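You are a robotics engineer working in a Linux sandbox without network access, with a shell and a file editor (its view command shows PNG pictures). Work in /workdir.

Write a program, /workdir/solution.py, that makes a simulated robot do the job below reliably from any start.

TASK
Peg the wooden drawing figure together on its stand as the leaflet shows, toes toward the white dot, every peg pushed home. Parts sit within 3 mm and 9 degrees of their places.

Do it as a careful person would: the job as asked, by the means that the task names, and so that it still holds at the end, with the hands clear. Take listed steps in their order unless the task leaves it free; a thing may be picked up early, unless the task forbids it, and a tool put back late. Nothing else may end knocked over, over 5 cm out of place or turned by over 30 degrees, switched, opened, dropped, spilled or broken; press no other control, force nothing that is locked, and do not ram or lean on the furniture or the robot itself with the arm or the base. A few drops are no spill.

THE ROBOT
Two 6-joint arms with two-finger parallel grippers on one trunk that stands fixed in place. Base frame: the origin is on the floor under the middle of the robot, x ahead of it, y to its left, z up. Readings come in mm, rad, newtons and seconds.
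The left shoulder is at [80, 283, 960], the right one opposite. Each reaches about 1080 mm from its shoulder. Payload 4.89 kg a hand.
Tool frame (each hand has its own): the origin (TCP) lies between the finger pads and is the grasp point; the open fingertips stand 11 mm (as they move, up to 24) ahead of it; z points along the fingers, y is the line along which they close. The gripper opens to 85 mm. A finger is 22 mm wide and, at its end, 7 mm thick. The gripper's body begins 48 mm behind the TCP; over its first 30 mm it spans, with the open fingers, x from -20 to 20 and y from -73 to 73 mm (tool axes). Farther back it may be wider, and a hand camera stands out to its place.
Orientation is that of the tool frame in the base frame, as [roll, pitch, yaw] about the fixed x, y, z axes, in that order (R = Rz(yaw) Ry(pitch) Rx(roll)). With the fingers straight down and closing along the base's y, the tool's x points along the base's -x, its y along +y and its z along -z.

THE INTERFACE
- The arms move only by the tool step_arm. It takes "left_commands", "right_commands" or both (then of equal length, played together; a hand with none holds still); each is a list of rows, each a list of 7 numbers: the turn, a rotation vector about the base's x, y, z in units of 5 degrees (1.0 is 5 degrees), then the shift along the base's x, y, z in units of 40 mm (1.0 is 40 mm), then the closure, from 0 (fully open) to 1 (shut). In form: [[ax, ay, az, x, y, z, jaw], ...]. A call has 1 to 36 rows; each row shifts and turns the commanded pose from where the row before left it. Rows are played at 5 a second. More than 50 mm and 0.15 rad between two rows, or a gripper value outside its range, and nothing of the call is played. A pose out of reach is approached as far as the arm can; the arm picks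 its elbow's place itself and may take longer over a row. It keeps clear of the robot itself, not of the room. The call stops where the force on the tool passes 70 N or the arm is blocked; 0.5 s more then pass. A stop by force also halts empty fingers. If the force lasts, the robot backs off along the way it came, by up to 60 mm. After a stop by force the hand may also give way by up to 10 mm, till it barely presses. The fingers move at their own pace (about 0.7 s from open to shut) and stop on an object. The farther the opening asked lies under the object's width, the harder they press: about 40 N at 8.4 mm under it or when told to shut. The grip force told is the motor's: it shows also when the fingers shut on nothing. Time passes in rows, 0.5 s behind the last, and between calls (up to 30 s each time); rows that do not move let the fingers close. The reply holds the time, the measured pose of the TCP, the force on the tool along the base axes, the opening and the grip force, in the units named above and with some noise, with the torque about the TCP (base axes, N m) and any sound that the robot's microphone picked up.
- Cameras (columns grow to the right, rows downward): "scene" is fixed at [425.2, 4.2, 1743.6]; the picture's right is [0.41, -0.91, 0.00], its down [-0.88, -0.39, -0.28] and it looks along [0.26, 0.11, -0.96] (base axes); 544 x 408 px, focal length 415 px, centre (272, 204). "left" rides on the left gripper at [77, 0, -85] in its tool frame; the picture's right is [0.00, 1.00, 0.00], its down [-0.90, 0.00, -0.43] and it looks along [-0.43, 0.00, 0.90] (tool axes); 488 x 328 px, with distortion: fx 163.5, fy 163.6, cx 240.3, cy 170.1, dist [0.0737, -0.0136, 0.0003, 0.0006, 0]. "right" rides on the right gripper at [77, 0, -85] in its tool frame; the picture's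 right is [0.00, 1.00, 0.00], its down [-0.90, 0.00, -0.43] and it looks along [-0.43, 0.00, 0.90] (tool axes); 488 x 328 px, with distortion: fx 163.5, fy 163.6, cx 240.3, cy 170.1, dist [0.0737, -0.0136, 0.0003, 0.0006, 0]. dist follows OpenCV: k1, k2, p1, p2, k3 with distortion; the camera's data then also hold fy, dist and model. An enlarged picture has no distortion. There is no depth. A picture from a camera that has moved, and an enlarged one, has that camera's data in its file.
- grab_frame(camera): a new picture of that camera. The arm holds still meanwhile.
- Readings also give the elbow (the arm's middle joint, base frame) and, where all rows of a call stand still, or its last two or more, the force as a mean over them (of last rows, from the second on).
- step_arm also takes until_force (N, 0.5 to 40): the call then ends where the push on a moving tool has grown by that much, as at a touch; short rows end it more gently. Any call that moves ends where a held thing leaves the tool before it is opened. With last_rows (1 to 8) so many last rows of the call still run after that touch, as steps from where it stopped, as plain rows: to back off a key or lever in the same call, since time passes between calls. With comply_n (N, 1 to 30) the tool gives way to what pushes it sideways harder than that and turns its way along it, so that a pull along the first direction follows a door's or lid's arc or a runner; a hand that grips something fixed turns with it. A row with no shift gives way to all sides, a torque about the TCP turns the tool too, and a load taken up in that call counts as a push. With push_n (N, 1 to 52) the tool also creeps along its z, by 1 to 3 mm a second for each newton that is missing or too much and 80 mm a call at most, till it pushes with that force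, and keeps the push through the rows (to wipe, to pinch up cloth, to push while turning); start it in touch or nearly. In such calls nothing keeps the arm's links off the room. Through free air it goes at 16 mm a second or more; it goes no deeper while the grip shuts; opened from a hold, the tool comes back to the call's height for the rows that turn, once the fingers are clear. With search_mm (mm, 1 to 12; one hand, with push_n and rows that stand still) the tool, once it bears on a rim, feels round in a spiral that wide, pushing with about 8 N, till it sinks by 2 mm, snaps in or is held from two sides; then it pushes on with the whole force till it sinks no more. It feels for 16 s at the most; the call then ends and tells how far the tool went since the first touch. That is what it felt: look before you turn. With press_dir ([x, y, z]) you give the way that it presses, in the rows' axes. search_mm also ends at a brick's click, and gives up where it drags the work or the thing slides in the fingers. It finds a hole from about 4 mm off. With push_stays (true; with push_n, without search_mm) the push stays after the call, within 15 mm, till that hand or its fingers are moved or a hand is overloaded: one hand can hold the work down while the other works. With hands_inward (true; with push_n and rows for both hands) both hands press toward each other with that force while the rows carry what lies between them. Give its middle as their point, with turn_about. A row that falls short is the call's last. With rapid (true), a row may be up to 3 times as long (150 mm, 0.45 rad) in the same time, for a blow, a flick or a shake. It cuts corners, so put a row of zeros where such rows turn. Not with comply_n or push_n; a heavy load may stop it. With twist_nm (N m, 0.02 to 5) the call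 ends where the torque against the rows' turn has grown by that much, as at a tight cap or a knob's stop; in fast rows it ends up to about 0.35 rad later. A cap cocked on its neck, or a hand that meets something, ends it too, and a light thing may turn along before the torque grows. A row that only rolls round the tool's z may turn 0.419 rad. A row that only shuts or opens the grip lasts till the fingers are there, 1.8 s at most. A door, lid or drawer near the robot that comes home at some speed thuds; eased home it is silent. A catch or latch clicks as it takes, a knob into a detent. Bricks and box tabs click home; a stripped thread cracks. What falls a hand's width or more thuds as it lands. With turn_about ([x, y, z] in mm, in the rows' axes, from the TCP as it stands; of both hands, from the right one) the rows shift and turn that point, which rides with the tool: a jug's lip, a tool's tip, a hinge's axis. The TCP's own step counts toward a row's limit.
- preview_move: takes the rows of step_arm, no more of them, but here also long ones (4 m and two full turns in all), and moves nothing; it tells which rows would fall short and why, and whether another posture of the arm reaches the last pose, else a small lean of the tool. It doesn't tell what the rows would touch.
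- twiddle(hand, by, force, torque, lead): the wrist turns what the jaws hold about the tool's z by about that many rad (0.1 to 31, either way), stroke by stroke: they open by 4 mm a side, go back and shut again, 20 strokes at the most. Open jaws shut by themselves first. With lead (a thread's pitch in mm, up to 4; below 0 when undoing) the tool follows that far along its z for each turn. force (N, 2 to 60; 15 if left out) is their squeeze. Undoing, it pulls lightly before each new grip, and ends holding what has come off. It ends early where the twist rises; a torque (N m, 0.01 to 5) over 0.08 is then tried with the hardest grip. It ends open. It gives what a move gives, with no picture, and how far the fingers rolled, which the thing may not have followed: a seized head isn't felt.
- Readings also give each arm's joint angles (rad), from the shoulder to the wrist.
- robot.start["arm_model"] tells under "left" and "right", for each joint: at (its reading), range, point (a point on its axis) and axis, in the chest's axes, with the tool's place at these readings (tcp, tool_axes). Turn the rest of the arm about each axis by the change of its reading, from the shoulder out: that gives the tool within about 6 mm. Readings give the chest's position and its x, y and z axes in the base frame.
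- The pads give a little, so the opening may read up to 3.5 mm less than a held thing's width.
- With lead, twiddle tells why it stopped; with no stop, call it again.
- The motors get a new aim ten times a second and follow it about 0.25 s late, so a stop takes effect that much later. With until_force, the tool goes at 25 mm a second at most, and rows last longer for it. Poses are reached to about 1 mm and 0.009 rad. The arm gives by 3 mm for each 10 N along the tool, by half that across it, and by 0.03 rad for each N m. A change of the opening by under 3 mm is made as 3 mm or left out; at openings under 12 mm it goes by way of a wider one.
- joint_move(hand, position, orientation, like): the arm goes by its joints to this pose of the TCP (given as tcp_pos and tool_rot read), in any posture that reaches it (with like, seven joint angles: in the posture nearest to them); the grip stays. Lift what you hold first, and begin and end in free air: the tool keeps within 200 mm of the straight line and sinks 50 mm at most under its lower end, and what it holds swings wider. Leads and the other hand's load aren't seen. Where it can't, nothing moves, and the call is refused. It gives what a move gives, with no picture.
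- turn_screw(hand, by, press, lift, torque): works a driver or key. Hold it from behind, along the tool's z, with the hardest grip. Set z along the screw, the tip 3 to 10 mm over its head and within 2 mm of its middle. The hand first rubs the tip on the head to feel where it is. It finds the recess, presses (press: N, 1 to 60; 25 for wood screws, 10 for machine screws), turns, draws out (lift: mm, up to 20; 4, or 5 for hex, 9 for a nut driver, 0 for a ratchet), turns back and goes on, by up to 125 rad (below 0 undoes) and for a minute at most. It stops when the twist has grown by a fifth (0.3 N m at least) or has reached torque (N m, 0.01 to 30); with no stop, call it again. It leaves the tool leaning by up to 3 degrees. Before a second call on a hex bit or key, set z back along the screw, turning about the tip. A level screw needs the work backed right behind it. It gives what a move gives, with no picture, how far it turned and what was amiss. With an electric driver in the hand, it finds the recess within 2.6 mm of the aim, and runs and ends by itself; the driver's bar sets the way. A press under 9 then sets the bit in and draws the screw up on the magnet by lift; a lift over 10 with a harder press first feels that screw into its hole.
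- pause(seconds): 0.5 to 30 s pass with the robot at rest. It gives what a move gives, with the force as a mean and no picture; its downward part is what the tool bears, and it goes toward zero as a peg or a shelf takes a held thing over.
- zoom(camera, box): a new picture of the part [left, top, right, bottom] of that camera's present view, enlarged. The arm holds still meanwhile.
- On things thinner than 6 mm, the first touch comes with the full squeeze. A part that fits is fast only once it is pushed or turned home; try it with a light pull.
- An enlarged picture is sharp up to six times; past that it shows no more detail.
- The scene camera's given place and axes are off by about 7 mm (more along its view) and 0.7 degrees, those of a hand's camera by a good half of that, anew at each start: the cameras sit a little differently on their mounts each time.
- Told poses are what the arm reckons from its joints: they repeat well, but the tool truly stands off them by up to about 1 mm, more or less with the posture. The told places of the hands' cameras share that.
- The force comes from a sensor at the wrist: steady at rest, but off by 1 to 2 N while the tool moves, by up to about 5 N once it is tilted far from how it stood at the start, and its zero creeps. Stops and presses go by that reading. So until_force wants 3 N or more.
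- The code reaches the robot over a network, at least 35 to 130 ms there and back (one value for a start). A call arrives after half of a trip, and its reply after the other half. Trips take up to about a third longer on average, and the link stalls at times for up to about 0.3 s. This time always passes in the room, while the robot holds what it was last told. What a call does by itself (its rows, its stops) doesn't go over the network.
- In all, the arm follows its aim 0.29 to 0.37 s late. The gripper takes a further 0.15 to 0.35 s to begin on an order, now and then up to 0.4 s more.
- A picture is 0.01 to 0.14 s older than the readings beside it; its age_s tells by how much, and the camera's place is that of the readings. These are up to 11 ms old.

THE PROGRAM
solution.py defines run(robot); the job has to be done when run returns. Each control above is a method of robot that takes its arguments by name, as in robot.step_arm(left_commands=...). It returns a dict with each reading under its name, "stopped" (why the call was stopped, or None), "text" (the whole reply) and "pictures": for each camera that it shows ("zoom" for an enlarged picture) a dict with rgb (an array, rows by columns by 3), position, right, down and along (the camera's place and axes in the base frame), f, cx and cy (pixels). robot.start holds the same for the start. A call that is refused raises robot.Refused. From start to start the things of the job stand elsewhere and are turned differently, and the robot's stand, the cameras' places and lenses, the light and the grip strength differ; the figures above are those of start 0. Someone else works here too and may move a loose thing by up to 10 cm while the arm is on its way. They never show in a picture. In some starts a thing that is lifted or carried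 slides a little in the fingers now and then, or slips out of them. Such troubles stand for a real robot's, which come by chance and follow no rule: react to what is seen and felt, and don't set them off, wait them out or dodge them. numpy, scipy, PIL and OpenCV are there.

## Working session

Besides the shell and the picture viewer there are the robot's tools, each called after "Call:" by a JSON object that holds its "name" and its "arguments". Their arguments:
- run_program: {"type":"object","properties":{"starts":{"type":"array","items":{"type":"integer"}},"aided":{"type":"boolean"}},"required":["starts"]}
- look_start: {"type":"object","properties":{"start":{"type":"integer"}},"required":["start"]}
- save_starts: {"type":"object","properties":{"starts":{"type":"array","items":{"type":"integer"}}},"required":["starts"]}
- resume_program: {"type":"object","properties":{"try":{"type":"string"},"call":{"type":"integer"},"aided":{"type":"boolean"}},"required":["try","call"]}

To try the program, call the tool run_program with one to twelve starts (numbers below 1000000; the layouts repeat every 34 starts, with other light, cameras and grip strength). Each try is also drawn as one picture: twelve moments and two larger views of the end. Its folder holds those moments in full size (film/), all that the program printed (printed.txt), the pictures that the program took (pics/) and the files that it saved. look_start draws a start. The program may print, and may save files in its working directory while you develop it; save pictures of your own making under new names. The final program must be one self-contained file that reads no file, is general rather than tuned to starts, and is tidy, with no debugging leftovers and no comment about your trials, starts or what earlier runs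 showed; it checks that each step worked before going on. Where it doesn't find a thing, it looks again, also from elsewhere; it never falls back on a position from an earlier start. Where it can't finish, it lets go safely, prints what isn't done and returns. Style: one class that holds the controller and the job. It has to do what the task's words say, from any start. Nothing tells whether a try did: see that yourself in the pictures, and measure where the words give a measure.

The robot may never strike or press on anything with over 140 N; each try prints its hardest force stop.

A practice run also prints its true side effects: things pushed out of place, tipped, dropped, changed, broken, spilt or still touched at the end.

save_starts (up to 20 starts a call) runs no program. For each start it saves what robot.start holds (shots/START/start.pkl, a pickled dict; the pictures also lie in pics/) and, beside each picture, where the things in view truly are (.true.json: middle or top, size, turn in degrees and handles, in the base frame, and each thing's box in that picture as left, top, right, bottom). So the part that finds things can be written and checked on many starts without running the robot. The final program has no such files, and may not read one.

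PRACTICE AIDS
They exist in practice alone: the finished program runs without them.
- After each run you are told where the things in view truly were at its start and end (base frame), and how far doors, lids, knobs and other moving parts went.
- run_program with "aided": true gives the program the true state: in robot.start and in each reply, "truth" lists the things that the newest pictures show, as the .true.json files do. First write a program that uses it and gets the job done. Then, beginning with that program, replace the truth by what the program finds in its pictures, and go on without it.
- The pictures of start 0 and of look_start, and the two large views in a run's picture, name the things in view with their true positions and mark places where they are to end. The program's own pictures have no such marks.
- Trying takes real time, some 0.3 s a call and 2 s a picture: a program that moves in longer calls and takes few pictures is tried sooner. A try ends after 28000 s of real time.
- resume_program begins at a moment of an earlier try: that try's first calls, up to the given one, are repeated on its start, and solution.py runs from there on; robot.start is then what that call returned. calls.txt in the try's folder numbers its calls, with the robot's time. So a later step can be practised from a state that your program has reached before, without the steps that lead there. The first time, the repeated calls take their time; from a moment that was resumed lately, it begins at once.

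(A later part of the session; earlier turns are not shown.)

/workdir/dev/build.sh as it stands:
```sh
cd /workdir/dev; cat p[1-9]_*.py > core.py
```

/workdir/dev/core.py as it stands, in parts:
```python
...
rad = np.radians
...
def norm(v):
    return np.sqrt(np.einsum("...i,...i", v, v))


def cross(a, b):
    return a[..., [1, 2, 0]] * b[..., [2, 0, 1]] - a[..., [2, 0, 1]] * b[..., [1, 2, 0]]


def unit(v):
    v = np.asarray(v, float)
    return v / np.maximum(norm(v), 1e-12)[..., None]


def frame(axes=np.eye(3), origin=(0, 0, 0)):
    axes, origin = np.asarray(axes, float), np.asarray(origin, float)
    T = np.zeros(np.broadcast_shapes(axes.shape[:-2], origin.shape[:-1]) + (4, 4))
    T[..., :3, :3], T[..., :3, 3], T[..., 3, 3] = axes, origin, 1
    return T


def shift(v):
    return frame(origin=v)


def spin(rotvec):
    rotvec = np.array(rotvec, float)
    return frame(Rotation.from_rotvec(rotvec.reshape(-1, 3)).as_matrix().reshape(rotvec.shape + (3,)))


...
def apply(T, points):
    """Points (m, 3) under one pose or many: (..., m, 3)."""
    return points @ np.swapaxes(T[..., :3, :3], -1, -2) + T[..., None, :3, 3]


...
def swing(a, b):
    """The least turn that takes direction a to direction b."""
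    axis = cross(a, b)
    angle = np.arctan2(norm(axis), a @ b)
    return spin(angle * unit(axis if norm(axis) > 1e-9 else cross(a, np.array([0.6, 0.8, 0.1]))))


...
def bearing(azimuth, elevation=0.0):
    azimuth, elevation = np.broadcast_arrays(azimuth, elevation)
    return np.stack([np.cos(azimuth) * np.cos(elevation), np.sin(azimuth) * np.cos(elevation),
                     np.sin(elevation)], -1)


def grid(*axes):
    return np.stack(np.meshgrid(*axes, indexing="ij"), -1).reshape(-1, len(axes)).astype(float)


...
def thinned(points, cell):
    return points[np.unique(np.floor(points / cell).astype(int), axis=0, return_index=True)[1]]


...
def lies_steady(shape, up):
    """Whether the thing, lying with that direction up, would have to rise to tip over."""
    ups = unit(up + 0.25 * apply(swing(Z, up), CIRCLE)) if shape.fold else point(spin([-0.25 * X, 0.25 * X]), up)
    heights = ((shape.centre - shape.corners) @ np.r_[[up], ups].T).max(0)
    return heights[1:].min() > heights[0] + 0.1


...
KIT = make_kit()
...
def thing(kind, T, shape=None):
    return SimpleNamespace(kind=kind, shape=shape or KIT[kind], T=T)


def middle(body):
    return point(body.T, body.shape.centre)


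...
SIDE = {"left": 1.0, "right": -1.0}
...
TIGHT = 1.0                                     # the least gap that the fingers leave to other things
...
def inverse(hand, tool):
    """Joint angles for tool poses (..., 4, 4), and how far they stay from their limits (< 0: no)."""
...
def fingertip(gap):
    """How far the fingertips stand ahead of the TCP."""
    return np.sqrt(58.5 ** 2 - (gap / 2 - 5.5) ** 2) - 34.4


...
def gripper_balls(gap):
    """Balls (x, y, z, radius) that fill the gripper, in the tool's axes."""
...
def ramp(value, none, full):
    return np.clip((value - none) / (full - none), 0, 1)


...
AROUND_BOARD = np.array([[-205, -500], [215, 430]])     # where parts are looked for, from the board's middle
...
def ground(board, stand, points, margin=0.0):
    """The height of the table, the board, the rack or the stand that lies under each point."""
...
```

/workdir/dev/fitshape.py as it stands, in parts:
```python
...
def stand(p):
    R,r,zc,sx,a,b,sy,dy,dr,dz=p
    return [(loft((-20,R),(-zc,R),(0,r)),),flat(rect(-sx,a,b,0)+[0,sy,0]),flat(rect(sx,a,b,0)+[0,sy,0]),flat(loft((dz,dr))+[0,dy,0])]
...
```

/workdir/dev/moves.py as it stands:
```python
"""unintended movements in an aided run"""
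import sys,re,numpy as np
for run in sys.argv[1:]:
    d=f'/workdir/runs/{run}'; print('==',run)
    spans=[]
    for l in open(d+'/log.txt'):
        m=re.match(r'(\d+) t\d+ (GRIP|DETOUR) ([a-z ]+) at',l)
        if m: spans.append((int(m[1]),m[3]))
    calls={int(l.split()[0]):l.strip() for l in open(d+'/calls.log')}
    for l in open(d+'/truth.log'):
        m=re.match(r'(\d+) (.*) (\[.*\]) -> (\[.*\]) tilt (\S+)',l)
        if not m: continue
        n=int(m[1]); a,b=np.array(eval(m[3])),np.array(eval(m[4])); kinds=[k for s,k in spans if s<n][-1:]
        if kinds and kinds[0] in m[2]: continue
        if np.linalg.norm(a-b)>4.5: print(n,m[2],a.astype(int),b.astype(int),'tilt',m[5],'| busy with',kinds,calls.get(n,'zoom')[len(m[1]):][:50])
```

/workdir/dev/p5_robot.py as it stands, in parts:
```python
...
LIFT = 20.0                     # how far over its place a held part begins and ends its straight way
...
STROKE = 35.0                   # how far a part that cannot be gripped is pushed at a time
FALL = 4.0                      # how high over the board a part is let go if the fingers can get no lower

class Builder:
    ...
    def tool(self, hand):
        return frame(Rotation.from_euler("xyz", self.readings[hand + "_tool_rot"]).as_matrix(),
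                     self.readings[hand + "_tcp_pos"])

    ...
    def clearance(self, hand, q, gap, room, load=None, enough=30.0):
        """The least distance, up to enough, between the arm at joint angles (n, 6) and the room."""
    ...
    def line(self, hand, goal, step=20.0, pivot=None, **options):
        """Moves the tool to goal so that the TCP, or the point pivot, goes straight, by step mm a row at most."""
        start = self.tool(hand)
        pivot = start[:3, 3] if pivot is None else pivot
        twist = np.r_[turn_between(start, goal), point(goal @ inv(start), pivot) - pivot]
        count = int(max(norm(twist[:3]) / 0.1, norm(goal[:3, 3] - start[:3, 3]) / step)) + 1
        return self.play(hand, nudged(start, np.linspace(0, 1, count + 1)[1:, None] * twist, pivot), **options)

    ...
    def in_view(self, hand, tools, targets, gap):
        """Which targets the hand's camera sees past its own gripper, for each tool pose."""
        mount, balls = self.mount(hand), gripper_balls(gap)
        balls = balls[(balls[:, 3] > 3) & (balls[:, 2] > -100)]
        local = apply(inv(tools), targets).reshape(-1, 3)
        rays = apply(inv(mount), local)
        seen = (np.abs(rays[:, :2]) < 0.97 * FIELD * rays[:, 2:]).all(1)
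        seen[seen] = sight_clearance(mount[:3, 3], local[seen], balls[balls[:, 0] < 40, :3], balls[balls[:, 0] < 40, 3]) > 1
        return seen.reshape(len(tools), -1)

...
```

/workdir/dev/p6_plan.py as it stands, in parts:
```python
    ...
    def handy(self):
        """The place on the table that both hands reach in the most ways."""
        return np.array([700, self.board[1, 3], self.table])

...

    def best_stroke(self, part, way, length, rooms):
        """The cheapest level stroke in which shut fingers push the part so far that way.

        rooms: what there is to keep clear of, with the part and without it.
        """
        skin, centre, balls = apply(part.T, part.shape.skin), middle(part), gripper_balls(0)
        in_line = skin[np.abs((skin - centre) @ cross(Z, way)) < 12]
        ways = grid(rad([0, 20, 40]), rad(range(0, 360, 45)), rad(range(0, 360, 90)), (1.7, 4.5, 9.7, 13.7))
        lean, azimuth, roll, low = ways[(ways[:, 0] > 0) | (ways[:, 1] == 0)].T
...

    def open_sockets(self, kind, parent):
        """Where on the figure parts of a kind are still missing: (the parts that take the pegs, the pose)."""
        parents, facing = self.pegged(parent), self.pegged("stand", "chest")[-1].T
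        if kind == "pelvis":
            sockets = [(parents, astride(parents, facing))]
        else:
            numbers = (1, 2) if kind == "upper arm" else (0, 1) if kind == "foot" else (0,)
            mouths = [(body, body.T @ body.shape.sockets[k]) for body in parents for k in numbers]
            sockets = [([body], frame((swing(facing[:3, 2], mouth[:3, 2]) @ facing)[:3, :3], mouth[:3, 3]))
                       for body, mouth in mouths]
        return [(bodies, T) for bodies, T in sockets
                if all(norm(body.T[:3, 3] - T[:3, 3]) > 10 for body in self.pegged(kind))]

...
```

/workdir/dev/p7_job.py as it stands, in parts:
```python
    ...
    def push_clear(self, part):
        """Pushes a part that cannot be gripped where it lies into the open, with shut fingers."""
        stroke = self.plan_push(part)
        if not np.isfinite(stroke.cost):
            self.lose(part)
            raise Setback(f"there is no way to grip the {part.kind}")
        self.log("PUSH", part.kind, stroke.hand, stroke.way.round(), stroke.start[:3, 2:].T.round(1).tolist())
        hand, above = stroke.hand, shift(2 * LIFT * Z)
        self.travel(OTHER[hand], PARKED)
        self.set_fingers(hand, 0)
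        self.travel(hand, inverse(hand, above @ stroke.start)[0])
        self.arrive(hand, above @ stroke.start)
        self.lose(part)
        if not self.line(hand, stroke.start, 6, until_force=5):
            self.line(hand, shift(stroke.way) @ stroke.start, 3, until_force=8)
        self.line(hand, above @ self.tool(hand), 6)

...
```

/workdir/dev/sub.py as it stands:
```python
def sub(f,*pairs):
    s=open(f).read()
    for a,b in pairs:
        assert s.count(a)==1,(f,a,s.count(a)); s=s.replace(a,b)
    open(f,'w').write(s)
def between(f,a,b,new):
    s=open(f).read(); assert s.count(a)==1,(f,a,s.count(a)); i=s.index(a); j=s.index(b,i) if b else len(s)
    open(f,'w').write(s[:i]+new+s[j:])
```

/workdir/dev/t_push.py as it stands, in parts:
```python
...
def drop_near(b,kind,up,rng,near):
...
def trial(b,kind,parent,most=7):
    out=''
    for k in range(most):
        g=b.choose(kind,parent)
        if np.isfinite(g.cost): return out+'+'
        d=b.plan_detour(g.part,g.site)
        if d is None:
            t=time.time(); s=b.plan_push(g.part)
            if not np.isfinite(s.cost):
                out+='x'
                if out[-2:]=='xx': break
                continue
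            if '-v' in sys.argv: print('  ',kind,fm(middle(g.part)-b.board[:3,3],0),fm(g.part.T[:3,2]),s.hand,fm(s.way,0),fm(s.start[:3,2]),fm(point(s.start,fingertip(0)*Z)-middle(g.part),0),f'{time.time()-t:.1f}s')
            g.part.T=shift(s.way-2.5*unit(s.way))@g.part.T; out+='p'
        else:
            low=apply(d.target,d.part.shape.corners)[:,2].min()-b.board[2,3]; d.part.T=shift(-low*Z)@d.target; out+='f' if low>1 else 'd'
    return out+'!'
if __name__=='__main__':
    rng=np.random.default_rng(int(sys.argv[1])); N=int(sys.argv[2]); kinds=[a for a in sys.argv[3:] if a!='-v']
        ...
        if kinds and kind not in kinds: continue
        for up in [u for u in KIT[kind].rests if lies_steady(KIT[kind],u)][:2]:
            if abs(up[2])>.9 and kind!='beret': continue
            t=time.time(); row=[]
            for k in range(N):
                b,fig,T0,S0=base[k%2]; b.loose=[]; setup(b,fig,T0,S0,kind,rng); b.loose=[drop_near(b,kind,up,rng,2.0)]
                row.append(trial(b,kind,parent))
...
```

```bash
cd /workdir; for s in 39 40; do echo == $s; grep -E "PUSH|FOUND|SETBACK" runs/028_start$s/log.txt | cut -c1-170; done; for s in 35 37 49 53; do echo == $s; grep -E "SETBACK|DETOUR|miss|RESEAT|STRAIGHTEN|PUSH|SABOT|leaning|inspect" runs/028_start$s/log.txt | cut -c1-150; tail -1 runs/028_start$s/mem.txt; done; cat runs/028_start35/mem.txt | tr '\n' ';'
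```

```text
== 39
205 t260   PUSH shin right [-17.  -0.  -0.] [[0.0, 0.0, -1.0], [746.3, -226.0, 770.8]]
269 t304   FOUND shin [714.7 -227.4 745.3] moved [-13.7 -1.4 0.2] axis [0.05 1.00 0.07] holds 1 gap 1.0
269 t304   PUSH shin right [22. 31.  0.] [[0.0, 0.0, -1.0], [691.6, -260.2, 775.0]]
331 t347   FOUND shin [737.2 -160.2 745.4] moved [22.5 67.2 0.1] axis [0.05 1.00 0.06] holds 152 gap 15.41
361 t409   PUSH forearm left [-17.  -0.  -0.] [[0.0, 0.0, -1.0], [940.8, 283.7, 765.2]]
419 t445   FOUND forearm [903.4 286.0 743.8] moved [-16.4 2.3 0.9] axis [0.08 1.00 -0.02] holds 0 gap 0.89
419 t445   PUSH forearm left [ -3. -12.   0.] [[0.0, 0.3, -0.9], [911.8, 312.0, 768.6]]
481 t494   FOUND forearm [902.5 278.4 743.9] moved [-0.9 -7.6 0.1] axis [0.03 1.00 -0.03] holds 1 gap 0.4
481 t494   PUSH forearm left [-2. 12.  0.] [[0.0, 0.3, -0.9], [908.3, 232.7, 768.5]]
546 t548   FOUND forearm [902.6 278.3 744.0] moved [0.1 -0.2 0.1] axis [0.03 1.00 -0.03] holds 1 gap 0.45
547 t556   SETBACK RuntimeError no place
547 t556   SETBACK RuntimeError no place
575 t622   PUSH thigh left [17.  0.  0.] [[0.0, 0.0, -1.0], [615.8, 172.3, 775.2]]
629 t668   FOUND thigh [647.1 171.4 748.1] moved [6.0 -0.9 -0.2] axis [0.04 1.00 0.08] holds 31 gap 8.47
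629 t668   PUSH thigh left [-10. -36.   0.] [[0.3, -0.0, -0.9], [651.5, 215.0, 777.7]]
687 t716   FOUND thigh [644.1 143.7 747.9] moved [-3.1 -27.8 -0.2] axis [0.06 1.00 0.08] holds 88 gap 11.43
715 t764   PUSH neck right [17.  0.  0.] [[0.2, 0.2, -0.9], [810.9, -255.2, 767.5]]
776 t810   FOUND neck [847.9 -247.1 744.5] moved [14.2 2.3 0.8] axis [-0.18 0.98 -0.06] holds 0 gap 0.94
776 t810   PUSH neck right [-12.  36.   0.] [[0.6, -0.0, -0.8], [840.8, -271.9, 773.1]]
837 t861   FOUND neck [848.2 -245.4 744.5] moved [0.3 1.7 -0.0] axis [-0.13 0.99 -0.06] holds 0 gap 0.4
837 t861   PUSH neck right [-17.  34.   0.] [[0.6, -0.0, -0.8], [844.3, -268.6, 773.3]]
900 t909   FOUND neck [848.4 -242.1 744.3] moved [0.2 3.3 -0.2] axis [-0.10 0.99 -0.08] holds 1 gap 0.51
== 40
208 t268   PUSH upper arm left [17.  0.  0.] [[0.2, 0.2, -0.9], [760.5, -124.3, 768.9]]
276 t341   FOUND upper arm [794.9 -118.5 745.7] moved [11.4 0.1 0.4] axis [0.04 -1.00 -0.04] holds 1 gap 4.91
276 t341   PUSH upper arm right [-12.  36.   0.] [[0.3, -0.0, -0.9], [797.6, -150.6, 774.6]]
336 t410   FOUND upper arm [792.1 -102.2 745.7] moved [-2.7 16.3 -0.0] axis [-0.00 -1.00 -0.04] holds 12 gap 7.36
336 t410   PUSH upper arm right [-15.  34.   0.] [[0.3, -0.0, -0.9], [797.3, -133.1, 774.6]]
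400 t481   FOUND upper arm [791.9 -77.1 745.7] moved [-0.2 25.1 0.0] axis [-0.31 -0.95 -0.04] holds 20 gap 3.57
426 t534   PUSH head left [-17.  -0.  -0.] [[0.2, -0.2, -0.9], [1001.0, 305.5, 778.4]]
488 t579   FOUND head [956.2 303.2 751.0] moved [-17.7 3.4 0.4] axis [-0.31 -0.90 0.29] holds 0 gap 1.69
488 t579   PUSH head left [ 22. -31.   0.] [[0.0, 0.0, -1.0], [938.7, 328.0, 776.1]]
548 t630   FOUND head [967.6 284.2 750.7] moved [11.4 -18.9 -0.3] axis [-0.52 -0.81 0.28] holds 22 gap 11.25
549 t638   SETBACK RuntimeError no place
576 t714   PUSH shin left [17.  0.  0.] [[0.0, 0.0, -1.0], [662.6, -68.4, 766.4]]
637 t780   FOUND shin [697.3 -68.7 746.1] moved [10.4 -0.2 0.2] axis [0.03 -1.00 0.07] holds 8 gap 6.56
637 t780   PUSH shin right [-12.  36.   0.] [[0.3, -0.0, -0.9], [700.9, -104.3, 774.5]]
693 t849   FOUND shin [694.9 -37.8 746.2] moved [-2.4 30.9 0.1] axis [-0.14 -0.99 0.07] holds 43 gap 8.77
720 t903   PUSH pelvis right [17.  0.  0.] [[0.0, 0.0, -1.0], [635.4, -107.5, 775.5]]
778 t956   FOUND pelvis [682.7 -106.4 752.3] moved [8.7 1.1 0.1] axis [-0.00 0.98 -0.18] holds 164 gap 8.54
778 t956   PUSH pelvis left [-34.  16.   0.] [[0.0, 0.0, -1.0], [716.1, -122.6, 775.6]]
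838 t1022   FOUND pelvis [643.6 -88.2 746.3] moved [-39.0 18.2 -6.0] axis [-0.34 0.85 -0.39] holds 29 gap 28.73
839 t1030   SETBACK RuntimeError no place
== 35
986 t1241   SETBACK RuntimeError the right arm was stopped on its way: stopped in row 21 (right hand): the held thing left the tool; the comman
1110 t1372   SABOTAGE 7.0
1171 t1476   SETBACK RuntimeError the hand and its hole cannot be made out
1220 t1526   leaning 3689 2138 1958 1835 2719 2086 1572 3536 2819 1560 4699 5130 5090 3758 2433 1682 2246 1887 1607 1824 1587 1369 1741 1592 1483
1220 t1526  inspect gone [] stand:0.89 foot:0.85 foot:0.79 shin:0.94 shin:0.95 thigh:0.90 thigh:0.97 pelvis:0.91 waist:0.85 chest:0.85 neck:0.86 head:
1239 t1588   STRAIGHTEN 4.53
1287 t1643  inspect gone [] stand:0.87 foot:0.79 foot:0.71 shin:0.92 shin:0.91 thigh:0.87 thigh:0.93 pelvis:0.80 waist:0.72 chest:0.84 neck:0.87 head:
1498 t1892  inspect gone [] stand:0.89 foot:0.78 foot:0.76 shin:0.92 shin:0.92 thigh:0.86 thigh:0.96 pelvis:0.82 waist:0.80 chest:0.85 neck:0.82 head:
1457 1665 75230
== 37
549 t647 DETOUR waist at[705 -427 739] t179>107 r120/w23/d3/x-7=4.1
907 t1092   SABOTAGE 8.0
1196 t1512   RESEAT hand
1334 t1672  inspect gone [] stand:0.82 foot:0.83 foot:0.85 shin:0.92 shin:0.91 thigh:0.91 thigh:0.93 pelvis:0.86 waist:0.76 chest:0.81 neck:0.78 head:
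1294 913 74026
== 49
508 t614   SETBACK RuntimeError the pelvis is not where it was
567 t641 DETOUR pelvis at[870 311 753] t179>103 l135/w45/d6/x-1=4.2
608 t714   SETBACK RuntimeError the right arm was stopped on its way: stopped in row 6 (right hand): the held thing left the tool; the command
630 t743  inspect gone [] stand:0.89 foot:0.83 foot:0.77 shin:0.87 shin:0.91 thigh:0.85 thigh:0.86
1120 t1346   SETBACK RuntimeError the left arm fell short of its goal
1289 t1574   SETBACK RuntimeError the right arm was stopped on its way: stopped in row 9 (right hand): the held thing left the tool; the command
1347 t1613   PUSH hand right [ 7. 37.  0.] [[-0.2, 0.2, -0.9], [773.2, -177.6, 765.9]]
1500 t1765  inspect gone [] stand:0.87 foot:0.80 foot:0.85 shin:0.91 shin:0.96 thigh:0.95 thigh:0.97 pelvis:0.90 waist:0.75 chest:0.87 neck:0.82 head:
1460 2175 73688
== 53
424 t478   miss stopped in row 9 (left hand): the force on the tool changed by as much as was asked; the c 25.5 21.0
426 t481   SETBACK RuntimeError the left hand did not get hold of the thigh
1265 t1473  inspect gone [] stand:0.87 foot:0.76 foot:0.78 shin:0.90 shin:0.90 thigh:0.86 thigh:0.86 pelvis:0.93 waist:0.76 chest:0.80 neck:0.80 head:
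1220 910 72815
174 919 58964;230 919 53881;288 919 53830;339 919 53830;393 919 54851;447 919 60297;499 919 60444;550 919 61618;610 919 60801;668 919 61288;723 919 62608;775 919 63362;825 919 64443;874 919 69070;923 919 70686;972 919 69981;986 919 62656;988 919 62656;1110 919 69177;1128 919 64482;1171 919 73415;1239 1665 68320;1254 1665 68320;1287 1665 70673;1407 1665 72008;1457 1665 75230;
```

```bash
cd /workdir; python dev/moves.py 028_start49 028_start53 | cut -c1-200 | head -30; grep -B3 -A3 "fell short" runs/028_start49/log.txt | cut -c1-160; grep -B3 -A6 "miss " runs/028_start53/log.txt | cut -c1-160
```

```text
== 028_start49
== 028_start53
1108 t1324   depth [0.3 -1.1 1.6 -0.1 0.1 0.2] [-1.1 0.3 1.2]
1117 t1330   seat [-1.5 1.7 1.0 0.0 0.2 0.3] 0.9 -0.2
1117 t1330 GRIP forearm at[665 381 763] t0>30 l0/w12/d10/x-0=1.4
1120 t1346   SETBACK RuntimeError the left arm fell short of its goal
1120 t1346 GRIP forearm at[665 381 763] t0>30 l0/w12/d10/x-0=1.4
1124 t1358   look 0.91 [0.0 -0.1 0.1 0.3 -0.3 -0.0]
1138 t1380   held 0.57 [0.2 -1.4 -0.1 0.5 0.2 -0.6] gap 11.9
412 t456   seat [-0.3 0.6 0.2 0.2 -0.2 -0.6] 0.93 1.26
412 t456 GRIP thigh at[642 -214 748] t85>0 l60/w21/d4/x5=2.5
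420 t472   look 0.89 [0.0 -0.1 -0.0 0.2 0.5 0.1]
424 t478   miss stopped in row 9 (left hand): the force on the tool changed by as much as was asked; the c 25.5 21.0
426 t481   SETBACK RuntimeError the left hand did not get hold of the thigh
481 t512 GRIP thigh at[644 -183 748] t85>0 l75/w21/d5/x-9=3.9
488 t529   look 0.95 [0.1 0.2 0.0 0.0 0.5 -0.2]
503 t553   held 0.61 [-0.7 -0.5 0.1 0.0 -1.1 -0.3] gap 20.1
514 t563   sight [0.1 -0.0 0.3 -0.2 0.2 17.7] [68 100 157 169] [5 5 127 140]
522 t574   sight [0.3 -0.0 0.4 -0.3 0.2 17.7] [63 100 156 168 100 125] [4 5 126 139 102 127]
```

```bash
cd /workdir; awk '($1>481 && $1<490)||($1>776 && $1<786)||($1>837 && $1<847)||($1>269&&$1<278)' runs/028_start39/calls.log | cut -c1-230; awk '($1>1117 && $1<1122)' runs/028_start49/calls.log | cut -c1-250;  awk '($1>420 && $1<427)' runs/028_start53/calls.log | cut -c1-250
```

```text
270 step_arm {'right_commands': 1} 307.9 [842.3, -257.7, 876.1] [-0.3, -0.2, -0.9] 0.0 [3.017, -0.194, -1.852] None
271 step_arm {'right_commands': 25} 313.7 [692.0, -260.1, 814.8] [0.0, 0.5, -0.7] 0.0 [-3.138, 0.002, 0.956] None
272 step_arm {'right_commands': 1} 314.6 [691.5, -260.2, 815.0] [0.0, -0.1, -1.0] 0.0 [-3.138, 0.002, 0.956] None
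273 step_arm {'right_commands': 7, 'until_force': 5} 317.0 [691.6, -260.1, 775.2] [0.2, 0.2, -0.4] 0.0 [3.14, -0.003, 0.956] None
274 step_arm {'right_commands': 13, 'until_force': 8} 320.3 [713.3, -229.9, 775.6] [-0.2, 0.6, -0.5] 0.0 [3.14, -0.003, 0.956] None
275 step_arm {'right_commands': 7} 322.4 [713.3, -230.1, 815.5] [-0.1, 0.0, -0.9] 0.0 [3.14, -0.005, 0.956] None
276 step_arm {'right_commands': 3} 324.2 [763.4, -196.4, 896.3] [-0.4, 0.0, -1.1] 0.0 [-3.109, 0.108, 0.672] None
277 pause {'seconds': 0.5} 325.3 None
482 step_arm {'left_commands': 1} 498.8 [933.8, 291.7, 891.7] [-1.0, -0.7, 0.6] 0.0 [-2.773, 0.005, -0.373] None
483 step_arm {'left_commands': 31} 505.7 [907.9, 231.9, 808.5] [-0.1, -0.4, 0.7] 0.0 [3.084, -0.344, 1.737] None
484 step_arm {'left_commands': 1} 506.6 [908.5, 233.6, 808.6] [-0.5, -0.6, 1.4] 0.0 [3.084, -0.344, 1.738] None
485 step_arm {'left_commands': 1} 507.5 [908.4, 231.9, 808.7] [-0.3, -1.0, 0.9] 0.0 [3.091, -0.344, 1.728] None
486 step_arm {'left_commands': 1} 508.4 [908.9, 233.7, 807.4] [-0.8, -0.7, 1.0] 0.0 [3.083, -0.344, 1.738] None
487 step_arm {'left_commands': 7, 'until_force': 5} 510.7 [908.0, 233.0, 768.7] [-0.9, -0.6, 1.0] 0.0 [3.083, -0.344, 1.738] None
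488 step_arm {'left_commands': 5, 'until_force': 8} 512.4 [906.4, 244.4, 769.3] [0.7, -0.9, 0.8] 0.0 [3.083, -0.344, 1.738] None
489 step_arm {'left_commands': 7} 514.5 [905.9, 244.6, 808.7] [0.1, -0.3, 0.7] 0.0 [3.084, -0.344, 1.738] None
777 step_arm {'right_commands': 1} 814.1 [881.1, -315.2, 887.3] [0.3, 1.6, -1.7] 0.0 [-2.731, -0.115, 0.414] None
778 step_arm {'right_commands': 9} 816.9 [794.2, -280.0, 905.1] [0.1, 1.2, 2.4] 0.0 [2.885, -0.654, 0.409] None
779 step_arm {'right_commands': 3} 818.2 [840.8, -271.4, 812.7] [0.1, 1.3, 2.6] 0.0 [2.885, -0.658, 0.402] None
780 step_arm {'right_commands': 1} 819.1 [840.8, -271.4, 812.7] [0.5, 1.2, 2.1] 0.0 [2.887, -0.658, 0.4] None
781 step_arm {'right_commands': 1} 820.0 [841.1, -272.6, 813.9] [0.3, 1.3, 2.4] 0.0 [2.887, -0.658, 0.408] None
782 step_arm {'right_commands': 1} 820.9 [840.7, -271.5, 813.0] [0.5, 1.1, 2.2] 0.0 [2.885, -0.658, 0.408] None
783 step_arm {'right_commands': 7, 'until_force': 5} 823.2 [840.6, -272.5, 772.9] [0.2, 1.2, 3.0] 0.0 [2.887, -0.658, 0.408] None
784 step_arm {'right_commands': 13, 'until_force': 8} 826.5 [828.8, -236.3, 772.7] [0.3, 0.9, 2.3] 0.0 [2.887, -0.651, 0.401] None
785 step_arm {'right_commands': 7} 828.6 [829.1, -236.1, 812.2] [0.2, 1.5, 2.0] 0.0 [2.887, -0.651, 0.401] None
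838 step_arm {'right_commands': 1} 864.8 [884.9, -345.1, 874.4] [0.5, 1.1, -2.8] 0.0 [-2.618, -0.436, 0.732] None
839 step_arm {'right_commands': 9} 867.7 [787.6, -268.9, 918.8] [0.7, 1.4, 2.4] 0.0 [2.791, -0.62, 0.567] None
840 step_arm {'right_commands': 3} 869.0 [845.0, -267.5, 813.2] [0.1, 1.1, 2.1] 0.0 [2.785, -0.608, 0.573] None
841 step_arm {'right_commands': 1} 869.9 [843.9, -269.0, 813.9] [0.1, 1.4, 2.0] 0.0 [2.79, -0.618, 0.569] None
842 step_arm {'right_commands': 1} 870.8 [845.1, -268.7, 812.7] [0.5, 0.9, 2.3] 0.0 [2.782, -0.616, 0.574] None
843 step_arm {'right_commands': 1} 871.7 [844.0, -269.0, 813.6] [0.4, 1.2, 2.1] 0.0 [2.794, -0.609, 0.566] None
844 step_arm {'right_commands': 7, 'until_force': 5} 874.0 [843.7, -267.9, 773.0] [0.6, 1.3, 2.8] 0.0 [2.782, -0.614, 0.574] None
845 step_arm {'right_commands': 13, 'until_force': 8} 877.3 [828.4, -235.5, 772.5] [0.6, 1.1, 2.0] 0.0 [2.791, -0.617, 0.569] None
846 step_arm {'right_commands': 7} 879.4 [828.5, -235.4, 812.7] [0.5, 1.4, 2.1] 0.0 [2.791, -0.617, 0.567] None
1118 step_arm {'right_commands': 18} 1339.2 [500.1, -507.6, 1126.7] [-0.9, 0.2, 0.8] 30.8 [3.14, 0.009, 3.14] None
1119 step_arm {'left_commands': 2} 1341.4 [622.0, 49.9, 968.9] [0.5, 0.4, -1.9] 31.1 [2.632, -0.88, 1.464] None
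1120 step_arm {'left_commands': 22} 1346.5 [247.8, 522.0, 1539.6] [0.5, -0.2, -1.2] 31.1 [1.69, -0.328, 2.775] None
1121 step_arm {'left_commands': 22} 1355.0 [665.9, 381.0, 826.8] [-0.3, -0.3, 0.6] 31.1 [3.138, -0.007, 2.969] None
421 step_arm {'left_commands': 1} 473.6 [655.4, -187.9, 814.1] [-0.1, 1.2, -0.4] 25.5 [-3.138, 0.447, 1.129] None
422 step_arm {'left_commands': 1} 474.4 [653.8, -187.6, 813.9] [-0.8, 1.2, -0.1] 25.5 [3.136, 0.45, 1.117] None
423 step_arm {'left_commands': 1} 475.3 [654.6, -187.1, 814.3] [-0.8, 0.0, -0.3] 25.5 [-3.138, 0.447, 1.129] None
424 step_arm {'left_commands': 9, 'until_force': 5} 477.9 [648.0, -203.0, 779.5] [-0.6, -0.2, -0.3] 25.5 [-3.138, 0.447, 1.129] stopped in row 9 (left hand): the force on the tool changed by as much as was asked; the commanded pose now li
425 step_arm {'left_commands': 1} 479.2 [648.0, -202.8, 779.5] [0.1, -0.4, -1.0] 30.3 [3.136, 0.45, 1.125] None
426 step_arm {'left_commands': 5} 480.9 [654.1, -187.2, 813.7] [-0.5, 0.8, -0.6] 30.3 [3.138, 0.443, 1.12] None
```

```bash
cd /workdir/dev; python - <<'EOF'
from sub import *
between('p6_plan.py','    def best_stroke(self','    def open_sockets(self','''    def strokes(self, part, way, length):
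        """Batches of level strokes in which shut fingers shove the part that way, or drag it by its top.

        For each: the tool's poses at the start, their costs, the length, and whether it is a drag.
        """
        skin, centre, balls = apply(part.T, part.shape.skin), middle(part), gripper_balls(0)
        ways = grid(rad([0, 7, 20, 40]), rad(range(0, 360, 45)), rad(range(0, 360, 90)))
        lean, azimuth, roll = ways[(ways[:, 0] > 0) | (ways[:, 1] == 0)].T
        axes = np.c_[way, cross(way, Z), -Z]
        tools = spin(lean[:, None] * bearing(azimuth)) @ frame(axes) @ spin(roll[:, None] * Z)
        top = skin[(skin[:, 2] - 0.05 * norm(skin - centre)).argmax()]
        for ahead in (7, 0, -4):
            costs = 3 - 0.25 * ahead + 6 * lean + 6 * tools[:, :3, 2] @ way + 2 * np.abs(np.sin(roll))
            starts = shift(top + HOVER * Z - ahead * way) @ tools @ shift(-fingertip(0) * Z)
            yield starts[lean < 0.2], costs[lean < 0.2], length if part.shape.fold else min(length, 2 * ahead + 16), True
        skin, fingers = (skin - centre) @ axes, apply(tools, balls[:, :3]) @ axes + balls[:, 3:] * [1, 0, 1]
        in_line, lowest = skin[np.abs(skin[:, 1]) < 7], fingers[..., 2].max(1)
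        for depth in skin[:, 2].max() - np.array([1.7, 4.5, 9.7, 13.7]):
            bite = depth - in_line[:, 2].min()
            if bite > 2.5:
                working = fingers[..., 2] > lowest[:, None] - bite
                places = np.c_[in_line[:, 0].min() - HOVER - np.where(working, fingers[..., 0], -np.inf).max(1),
                               -(working * fingers[..., 1]).sum(1) / working.sum(1), depth - lowest]
                costs = 6 * ramp(bite, 8, 0) + 3 * lean + 20 * (tools[:, :3, 2] @ way < -0.4)
                yield shift(centre + places @ axes.T) @ tools, costs, length + HOVER, False

    def best_stroke(self, part, way, length, rooms):
        """The cheapest of the strokes that a hand can make; rooms: with the part and without it."""
        best = SimpleNamespace(cost=np.inf)
        stages = [(0, lift, 0) for lift in (0, 10, 25, 2 * LIFT)] + [(0.3, 0, 1), (0.6, 0, 1), (1, 0, 1), (1, LIFT, 1)]
        for (starts, costs, span, drags), hand in itertools.product(self.strokes(part, way, length), SIDE):
            first, least = inverse(hand, starts)[0], 10.0 * (costs < best.cost)
            for share, lift, room in stages:
                q, slack = inverse(hand, shift(share * span * way + (lift - 2 * drags * room) * Z) @ starts)
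                least *= (slack > 0.03) & (np.abs(q - first).max(1) < 0.7)
                rows = least > TIGHT
                if rows.any():
                    least[rows] = np.minimum(least[rows], self.clearance(hand, q[rows], 0, rooms[room], enough=10.0))
            totals = np.where(least > TIGHT, costs + 2 / np.maximum(least, TIGHT), np.inf)
            if totals.min() < best.cost:
                best = SimpleNamespace(cost=totals.min(), hand=hand, start=starts[totals.argmin()], way=span * way,
                                       drags=drags)
        return best

    def plan_push(self, part):
        """A stroke that takes the part farther from other things, or nearer to the middle of the board."""
        skin, rooms = apply(part.T, thinned(part.shape.skin, 3)), (self.room(), self.room(but=[part]))
        others, options = self.room(but=[part, *self.racks]).cloud.fine, []
        for way in bearing(rad(np.arange(0, 360, 15) + self.random.uniform(0, 15))):
            lengths = np.arange(0, STROKE + 1, 5)
            path = skin + lengths[:, None, None] * way
            gaps = others.query(path)[0].min(1)
            free = (gaps > min(gaps[0] - 1, 5)) & (path[..., 2] > ground(self.board, self.stand, path, -2) - 2.5).all(1)
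            free &= path[..., 0].mean(1) > min(self.board[0, 3] + AROUND_BOARD[0, 0] + 20, skin[:, 0].mean() - 1)
            last = np.minimum.accumulate(free).sum() - 1
            if last > 2:
                space = min(rooms[1].cloud.fine.query(path[last])[0].min(), 18)
                options.append((norm(path[last].mean(0) - self.handy()) / 10 - 0.7 * space, lengths[last], way))
        best = SimpleNamespace(cost=np.inf)
        for cost, length, way in sorted(options, key=lambda option: option[0]):
            if cost < best.cost:
                stroke = self.best_stroke(part, way, length, rooms)
                stroke.cost += cost + self.random.uniform(0, 2)
                best = min(best, stroke, key=lambda one: one.cost)
        return best

''')
sub('p5_robot.py',('''FALL = 4.0  ''','''HOVER = 3.5                     # how far from it the fingers begin that stroke
FALL = 4.0  '''))
sub('p7_job.py',('''        if not self.line(hand, stroke.start, 6, until_force=5):
            self.line(hand, shift(stroke.way) @ stroke.start, 3, until_force=8)
''','''        blocked = self.line(hand, stroke.start, 6, until_force=5)
        if stroke.drags:
            self.line(hand, shift(-(HOVER + 1.5) * Z) @ stroke.start, 1, until_force=3)
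            self.line(hand, shift(stroke.way) @ self.tool(hand), 2, push_n=4)
        elif not blocked:
            self.line(hand, shift(stroke.way) @ stroke.start, 3, until_force=8)
'''),
('''stroke.hand, stroke.way.round(),''','''stroke.hand, stroke.drags, stroke.way.round(),'''))
sub('p5_robot.py',('''        mount, balls = self.mount(hand), gripper_balls(gap)
        balls = balls[(balls[:, 3] > 3) & (balls[:, 2] > -100)]
''','''        if len(tools) > 200:
            return np.concatenate([self.in_view(hand, tools[k:k + 200], targets, gap) for k in range(0, len(tools), 200)])
        mount, balls = self.mount(hand), gripper_balls(gap)
        balls = balls[(balls[:, 3] > 3) & (balls[:, 2] > -100) & (balls[:, 0] < 40)]
'''),
('''balls[balls[:, 0] < 40, :3], balls[balls[:, 0] < 40, 3]) > 1''','''balls[:, :3], balls[:, 3]) > 1'''))
sub('t_push.py',("s.hand,fm(s.way,0)","s.hand,s.drags,fm(s.way,0)"),("g.part.T=shift(s.way-2.5*unit(s.way))@g.part.T; out+='p'","g.part.T=shift(s.way*(1 if g.part.shape.fold else .5) if s.drags else s.way-3.5*unit(s.way))@g.part.T; out+='r' if s.drags else 'p'"),
("if __name__","""def wall_cases(b,kind,rng):
    sh=KIT[kind]; up=sh.rests[0] if kind!='beret' else sh.rests[0]
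    rack=b.racks[rng.integers(6)]; s=rng.choice([-1,1])
    T=swing(up,Z)@shift(-sh.centre); a=T[:3,2] if abs(up[2])<.9 else X
    T=spin((rng.choice([-1,1])*np.pi/2-np.arctan2(a[1],a[0])+rng.normal(0,.05))*Z)@T
    c=apply(T,sh.skin); c2=c[c[:,2]-c[:,2].min()<12]
    return thing(kind,shift([rack.T[0,3]+s*(20.3+(-s*c2[:,0]).max()),rack.T[1,3]+rng.uniform(-70,70),b.board[2,3]-c[:,2].min()])@T)
if __name__"""),
("        for up in [u for u in KIT[kind].rests if lies_steady(KIT[kind],u)][:2]:\n            if abs(up[2])>.9 and kind!='beret': continue","        for up in KIT[kind].rests[:1]:"),
("[drop_near(b,kind,up,rng,2.0)]","[wall_cases(b,kind,rng)]"))
EOF
sh build.sh; (timeout 550 python t_push.py 1 6 shin thigh forearm "upper arm" hand -v > /tmp/a.txt 2>&1 &) ; timeout 550 python t_push.py 2 6 foot pelvis waist chest neck head beret -v > /tmp/b.txt 2>&1; sleep 20; cat /tmp/a.txt /tmp/b.txt
```

```text
shin [0.00 1.00 0.08] d+ d+ d+ d+ d+ d+ 22s
thigh [0.00 1.00 0.02] d+ d+ d+ d+ d+ d+ 18s
upper arm [0.00 1.00 -0.04] d+ d+ d+ d+ d+ d+ 26s
forearm [0.00 1.00 -0.02] d+ d+ d+ d+ d+ d+ 28s
   foot [41 262 8] [-0.1 1.0 0.1] left True [11 -33 0] [0.0 0.0 -1.0] [11 10 13] 0.2s
   foot [-55 -215 8] [-0.0 1.0 0.1] right True [15 32 0] [0.0 0.0 -1.0] [10 -4 13] 0.2s
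foot [0.99 0.09 0.06] dd+ dd+ dd+ rdd+ rdd+ dd+ 27s
pelvis [-0.06 0.97 -0.23] d+ d+ d+ d+ d+ d+ 12s
waist [0.00 0.00 -1.00] d+ d+ d+ d+ d+ d+ 26s
chest [0.07 0.99 0.08] + d+ d+ + d+ d+ 17s
neck [0.00 1.00 -0.06] d+ d+ d+ d+ d+ d+ 16s
   head [135 199 12] [-0.1 1.0 0.3] left False [17 -34 0] [0.2 -0.2 -0.9] [-13 27 5] 0.4s
head [0.00 0.96 0.29] + + + p+ + + 3s
beret [0.00 0.36 -0.93] + d+ d+ + + + 7s
```

```bash
cd /workdir/dev; sed -i 's/rng.normal(0,.05))\*Z/rng.normal(0,.14))*Z/' t_push.py; (timeout 550 python t_push.py 3 8 shin thigh forearm "upper arm" hand -v > /tmp/a.txt 2>&1 &) ; timeout 550 python t_push.py 4 8 neck head hand forearm -v > /tmp/b.txt 2>&1; sleep 60; cat /tmp/a.txt /tmp/b.txt; pgrep -af t_push
```

```text
   shin [134 273 8] [-0.3 1.0 0.1] left True [20 -22 0] [0.1 -0.0 -1.0] [-6 9 12] 0.2s
   shin [39 257 8] [-0.2 -1.0 0.1] left True [14 -27 0] [0.0 0.0 -1.0] [-4 3 12] 0.2s
   shin [70 -186 8] [-0.2 1.0 0.1] right True [-11 28 0] [0.0 0.0 -1.0] [2 -3 12] 0.3s
   shin [34 -266 8] [0.1 -1.0 0.1] right True [16 25 0] [0.0 0.0 -1.0] [-3 -9 12] 0.2s
shin [0.00 1.00 0.08] d+ d+ d+ r+ d+ rd+ r+ rd+ 33s
   thigh [38 252 10] [0.2 -1.0 0.0] left False [13 -36 0] [0.0 0.0 -1.0] [-18 52 3] 0.3s
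thigh [0.00 1.00 0.02] d+ p+ d+ d+ d+ d+ d+ d+ 26s
   upper arm [-26 -223 7] [0.2 -1.0 -0.0] right True [-16 25 0] [0.0 0.0 -1.0] [3 -1 11] 0.2s
   upper arm [-61 -233 7] [0.1 -1.0 -0.0] right True [15 26 0] [0.0 0.0 -1.0] [-4 -1 11] 0.2s
   upper arm [39 -284 7] [-0.3 0.9 -0.0] right True [13 27 0] [0.0 0.0 -1.0] [-1 -11 11] 0.2s
upper arm [0.00 1.00 -0.04] d+ d+ r+ rd+ r+ d+ d+ d+ 38s
   forearm [-21 -197 6] [-0.1 -1.0 -0.0] right True [-19 23 0] [0.1 -0.1 -1.0] [5 -0 10] 0.2s
   forearm [128 -226 6] [0.1 1.0 -0.0] right True [18 24 0] [0.1 -0.1 -1.0] [-5 -11 10] 0.5s
   forearm [-22 169 6] [-0.1 1.0 -0.0] left True [-18 -24 0] [0.1 -0.0 -1.0] [5 0 10] 0.3s
   forearm [-23 266 6] [-0.2 -1.0 -0.0] left True [-19 -23 0] [0.1 0.1 -1.0] [6 11 10] 0.3s
   forearm [-116 -180 6] [-0.1 -1.0 -0.0] right True [-16 26 0] [0.1 -0.1 -1.0] [4 -1 10] 0.3s
   forearm [-21 -213 6] [-0.1 -1.0 -0.0] right True [-16 25 0] [0.1 -0.1 -1.0] [4 -1 10] 0.3s
forearm [0.00 1.00 -0.02] d+ d+ rd+ rd+ rd+ r+ rd+ rd+ 53s
   neck [-23 225 7] [-0.2 1.0 -0.1] left True [-13 -27 0] [0.0 0.0 -1.0] [4 1 11] 0.2s
   neck [73 234 7] [0.2 -1.0 -0.1] left True [-18 -24 0] [0.0 0.0 -1.0] [3 11 11] 0.2s
   neck [-23 -299 7] [0.3 -1.0 -0.1] right True [-13 27 0] [0.0 0.0 -1.0] [1 -1 11] 0.2s
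neck [0.00 1.00 -0.06] d+ rd+ d+ rd+ d+ d+ d+ rd+ 28s
   head [135 176 12] [-0.1 -0.9 0.3] left False [19 -34 0] [0.0 0.0 -1.0] [-15 27 1] 0.4s
   head [134 -221 12] [0.0 1.0 0.3] right False [25 29 0] [0.0 0.0 -1.0] [-20 -23 1] 0.3s
head [0.00 0.96 0.29] + + p+ + + + p+ + 5s
   forearm [128 -264 6] [0.1 -1.0 -0.0] right True [17 25 0] [-0.1 -0.1 -1.0] [-4 -1 10] 0.2s
   forearm [73 303 6] [-0.2 1.0 -0.0] left True [-19 -23 0] [0.1 0.1 -1.0] [5 0 10] 0.2s
   forearm [129 -197 6] [-0.1 -1.0 -0.0] right True [17 25 0] [0.0 0.0 -1.0] [-3 -1 10] 0.4s
   forearm [-22 -214 6] [0.1 1.0 -0.0] right True [-20 22 0] [0.1 -0.1 -1.0] [4 -10 10] 0.2s
forearm [0.00 1.00 -0.02] rd+ d+ d+ d+ d+ r+ rd+ rd+ 44s
   hand [-24 -213 4] [0.4 0.9 0.0] right True [-7 34 0] [0.0 0.0 -1.0] [0 1 7] 0.4s
   hand [-117 -174 4] [-0.1 1.0 0.0] right True [-34 8 0] [0.0 0.0 -1.0] [-4 2 7] 0.5s
   hand [-61 -206 4] [0.1 1.0 0.0] right False [-2 18 0] [-0.2 0.2 -0.9] [3 -35 2] 0.6s
   hand [-63 -191 4] [0.1 1.0 0.0] right True [34 6 0] [0.0 0.0 -1.0] [4 1 7] 0.5s
hand [0.00 1.00 -0.00] d+ rd+ r+ d+ d+ prd+ d+ xx! 84s
13914 timeout 550 python t_push.py 3 8 shin thigh forearm upper arm hand -v
```

```bash
cd /workdir/dev; pkill -f t_push; python - <<'EOF'
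from sub import *
sub('p6_plan.py',('''        for ahead in (7, 0, -4):
            costs = 3 - 0.25 * ahead + 6 * lean + 6 * tools[:, :3, 2] @ way + 2 * np.abs(np.sin(roll))
''','''        rolls = part.shape.fold == 0
        for ahead in (7, 0, -4):
            costs = 2 - 0.25 * ahead + 6 * (lean + tools[:, :3, 2] @ way) + 2 * np.abs(np.sin(roll))
            costs += 8 * rolls * abs(way @ part.T[:3, 2])
'''),('length if part.shape.fold else min(length, 2 * ahead + 16), True','min(length, 2 * ahead + 16) if rolls else length, True'))
sub('t_push.py',("                out+='x'\n","                out+='x'; print('   X',fm(middle(g.part)-b.board[:3,3],0),fm(g.part.T[:3,2]),fm(b.stand.T[:3,3]-b.board[:3,3],0))\n"))
EOF
sh build.sh; (timeout 550 python t_push.py 3 6 shin forearm neck -v > /tmp/a.txt 2>&1 &) ; timeout 550 python t_push.py 5 20 hand -v > /tmp/b.txt 2>&1; cat /tmp/a.txt /tmp/b.txt; pgrep -af t_push
```

```text
   shin [134 273 8] [-0.3 1.0 0.1] left False [26 -28 0] [0.1 -0.1 -1.0] [-27 30 7] 0.4s
   shin [39 257 8] [-0.2 -1.0 0.1] left False [19 -33 0] [-0.1 0.0 -1.0] [-14 22 7] 0.4s
shin [0.00 1.00 0.08] d+ d+ d+ p+ d+ p+ 19s
   neck [130 284 7] [0.2 -1.0 -0.1] left True [30 4 0] [0.0 0.0 -1.0] [-8 5 11] 0.4s
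   neck [130 -287 7] [0.2 -1.0 -0.1] right True [29 8 0] [0.1 -0.1 -1.0] [-8 4 11] 0.5s
neck [0.00 1.00 -0.06] r+ d+ d+ d+ d+ r+ 16s
   forearm [-60 241 6] [-0.2 1.0 -0.0] left True [17 -24 0] [-0.1 0.1 -1.0] [-3 0 10] 0.5s
   forearm [34 240 6] [0.2 -1.0 -0.0] left True [18 -24 0] [-0.1 0.1 -1.0] [-5 11 10] 0.5s
   forearm [74 -251 6] [-0.1 -1.0 -0.0] right True [-20 22 0] [0.1 -0.1 -1.0] [5 0 10] 0.4s
   forearm [35 -292 6] [0.2 -1.0 -0.0] right True [15 26 0] [-0.1 -0.1 -1.0] [-5 -1 10] 0.4s
   forearm [-22 269 6] [-0.1 1.0 -0.0] left True [-19 -24 0] [0.1 0.1 -1.0] [5 0 10] 0.4s
forearm [0.00 1.00 -0.02] rd+ d+ r+ r+ r+ r+ 34s
   hand [-61 -169 4] [-0.1 -1.0 0.0] right False [-2 33 0] [0.2 0.2 -0.9] [9 -25 5] 0.6s
   hand [-63 -139 4] [-0.1 -1.0 0.0] right True [35 -4 0] [-0.1 0.0 -1.0] [4 -1 7] 0.6s
   hand [-117 290 4] [0.2 1.0 0.0] left True [-32 -15 0] [0.1 -0.0 -1.0] [-3 -1 7] 0.5s
   hand [-117 277 4] [-0.2 1.0 0.0] right True [-33 -13 0] [0.1 -0.0 -1.0] [-4 -1 7] 0.5s
   hand [-118 167 4] [0.3 1.0 0.0] left True [-32 -13 0] [0.1 -0.0 -1.0] [-4 -1 7] 0.5s
   hand [129 296 4] [0.0 1.0 0.0] left False [-2 -18 0] [0.5 -0.5 -0.8] [10 25 6] 0.4s
   X [127 281 4] [0.0 1.0 0.0] [-99 28 20]
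   X [127 281 4] [0.0 1.0 0.0] [-99 28 20]
   hand [34 196 4] [-0.1 1.0 0.0] left False [-1 -38 0] [0.2 -0.2 -0.9] [8 25 5] 0.5s
   hand [33 161 4] [-0.1 1.0 0.0] left True [34 -7 0] [-0.1 0.0 -1.0] [4 -0 7] 0.5s
   hand [-22 -166 4] [0.2 1.0 0.0] right False [-2 38 0] [-0.3 0.0 -0.9] [-6 -32 4] 0.5s
   hand [129 187 4] [-0.0 -1.0 0.0] left False [-1 -38 0] [0.2 -0.2 -0.9] [8 31 5] 0.4s
   hand [127 152 4] [-0.0 -1.0 0.0] left False [-1 -18 0] [0.2 -0.2 -0.9] [9 31 5] 0.4s
   X [127 137 4] [-0.0 -1.0 0.0] [56 -14 20]
   X [127 137 4] [-0.0 -1.0 0.0] [56 -14 20]
   hand [34 -297 4] [-0.1 -1.0 0.0] right False [1 38 0] [0.2 -0.2 -0.9] [6 -26 5] 0.5s
   hand [-117 -241 4] [-0.1 1.0 0.0] right True [-35 0 0] [0.1 -0.0 -1.0] [-4 1 7] 0.5s
   hand [129 -202 4] [-0.1 -1.0 0.0] right True [34 -9 0] [0.1 -0.0 -1.0] [4 -2 7] 0.4s
   hand [-117 216 4] [-0.1 1.0 0.0] left True [-33 -12 0] [0.1 -0.0 -1.0] [-4 -1 7] 0.5s
hand [0.00 1.00 -0.00] d+ prd+ d+ r+ d+ r+ r+ pxx! prd+ d+ pd+ d+ d+ ppxx! d+ pd+ r+ r+ d+ r+ 245s
```

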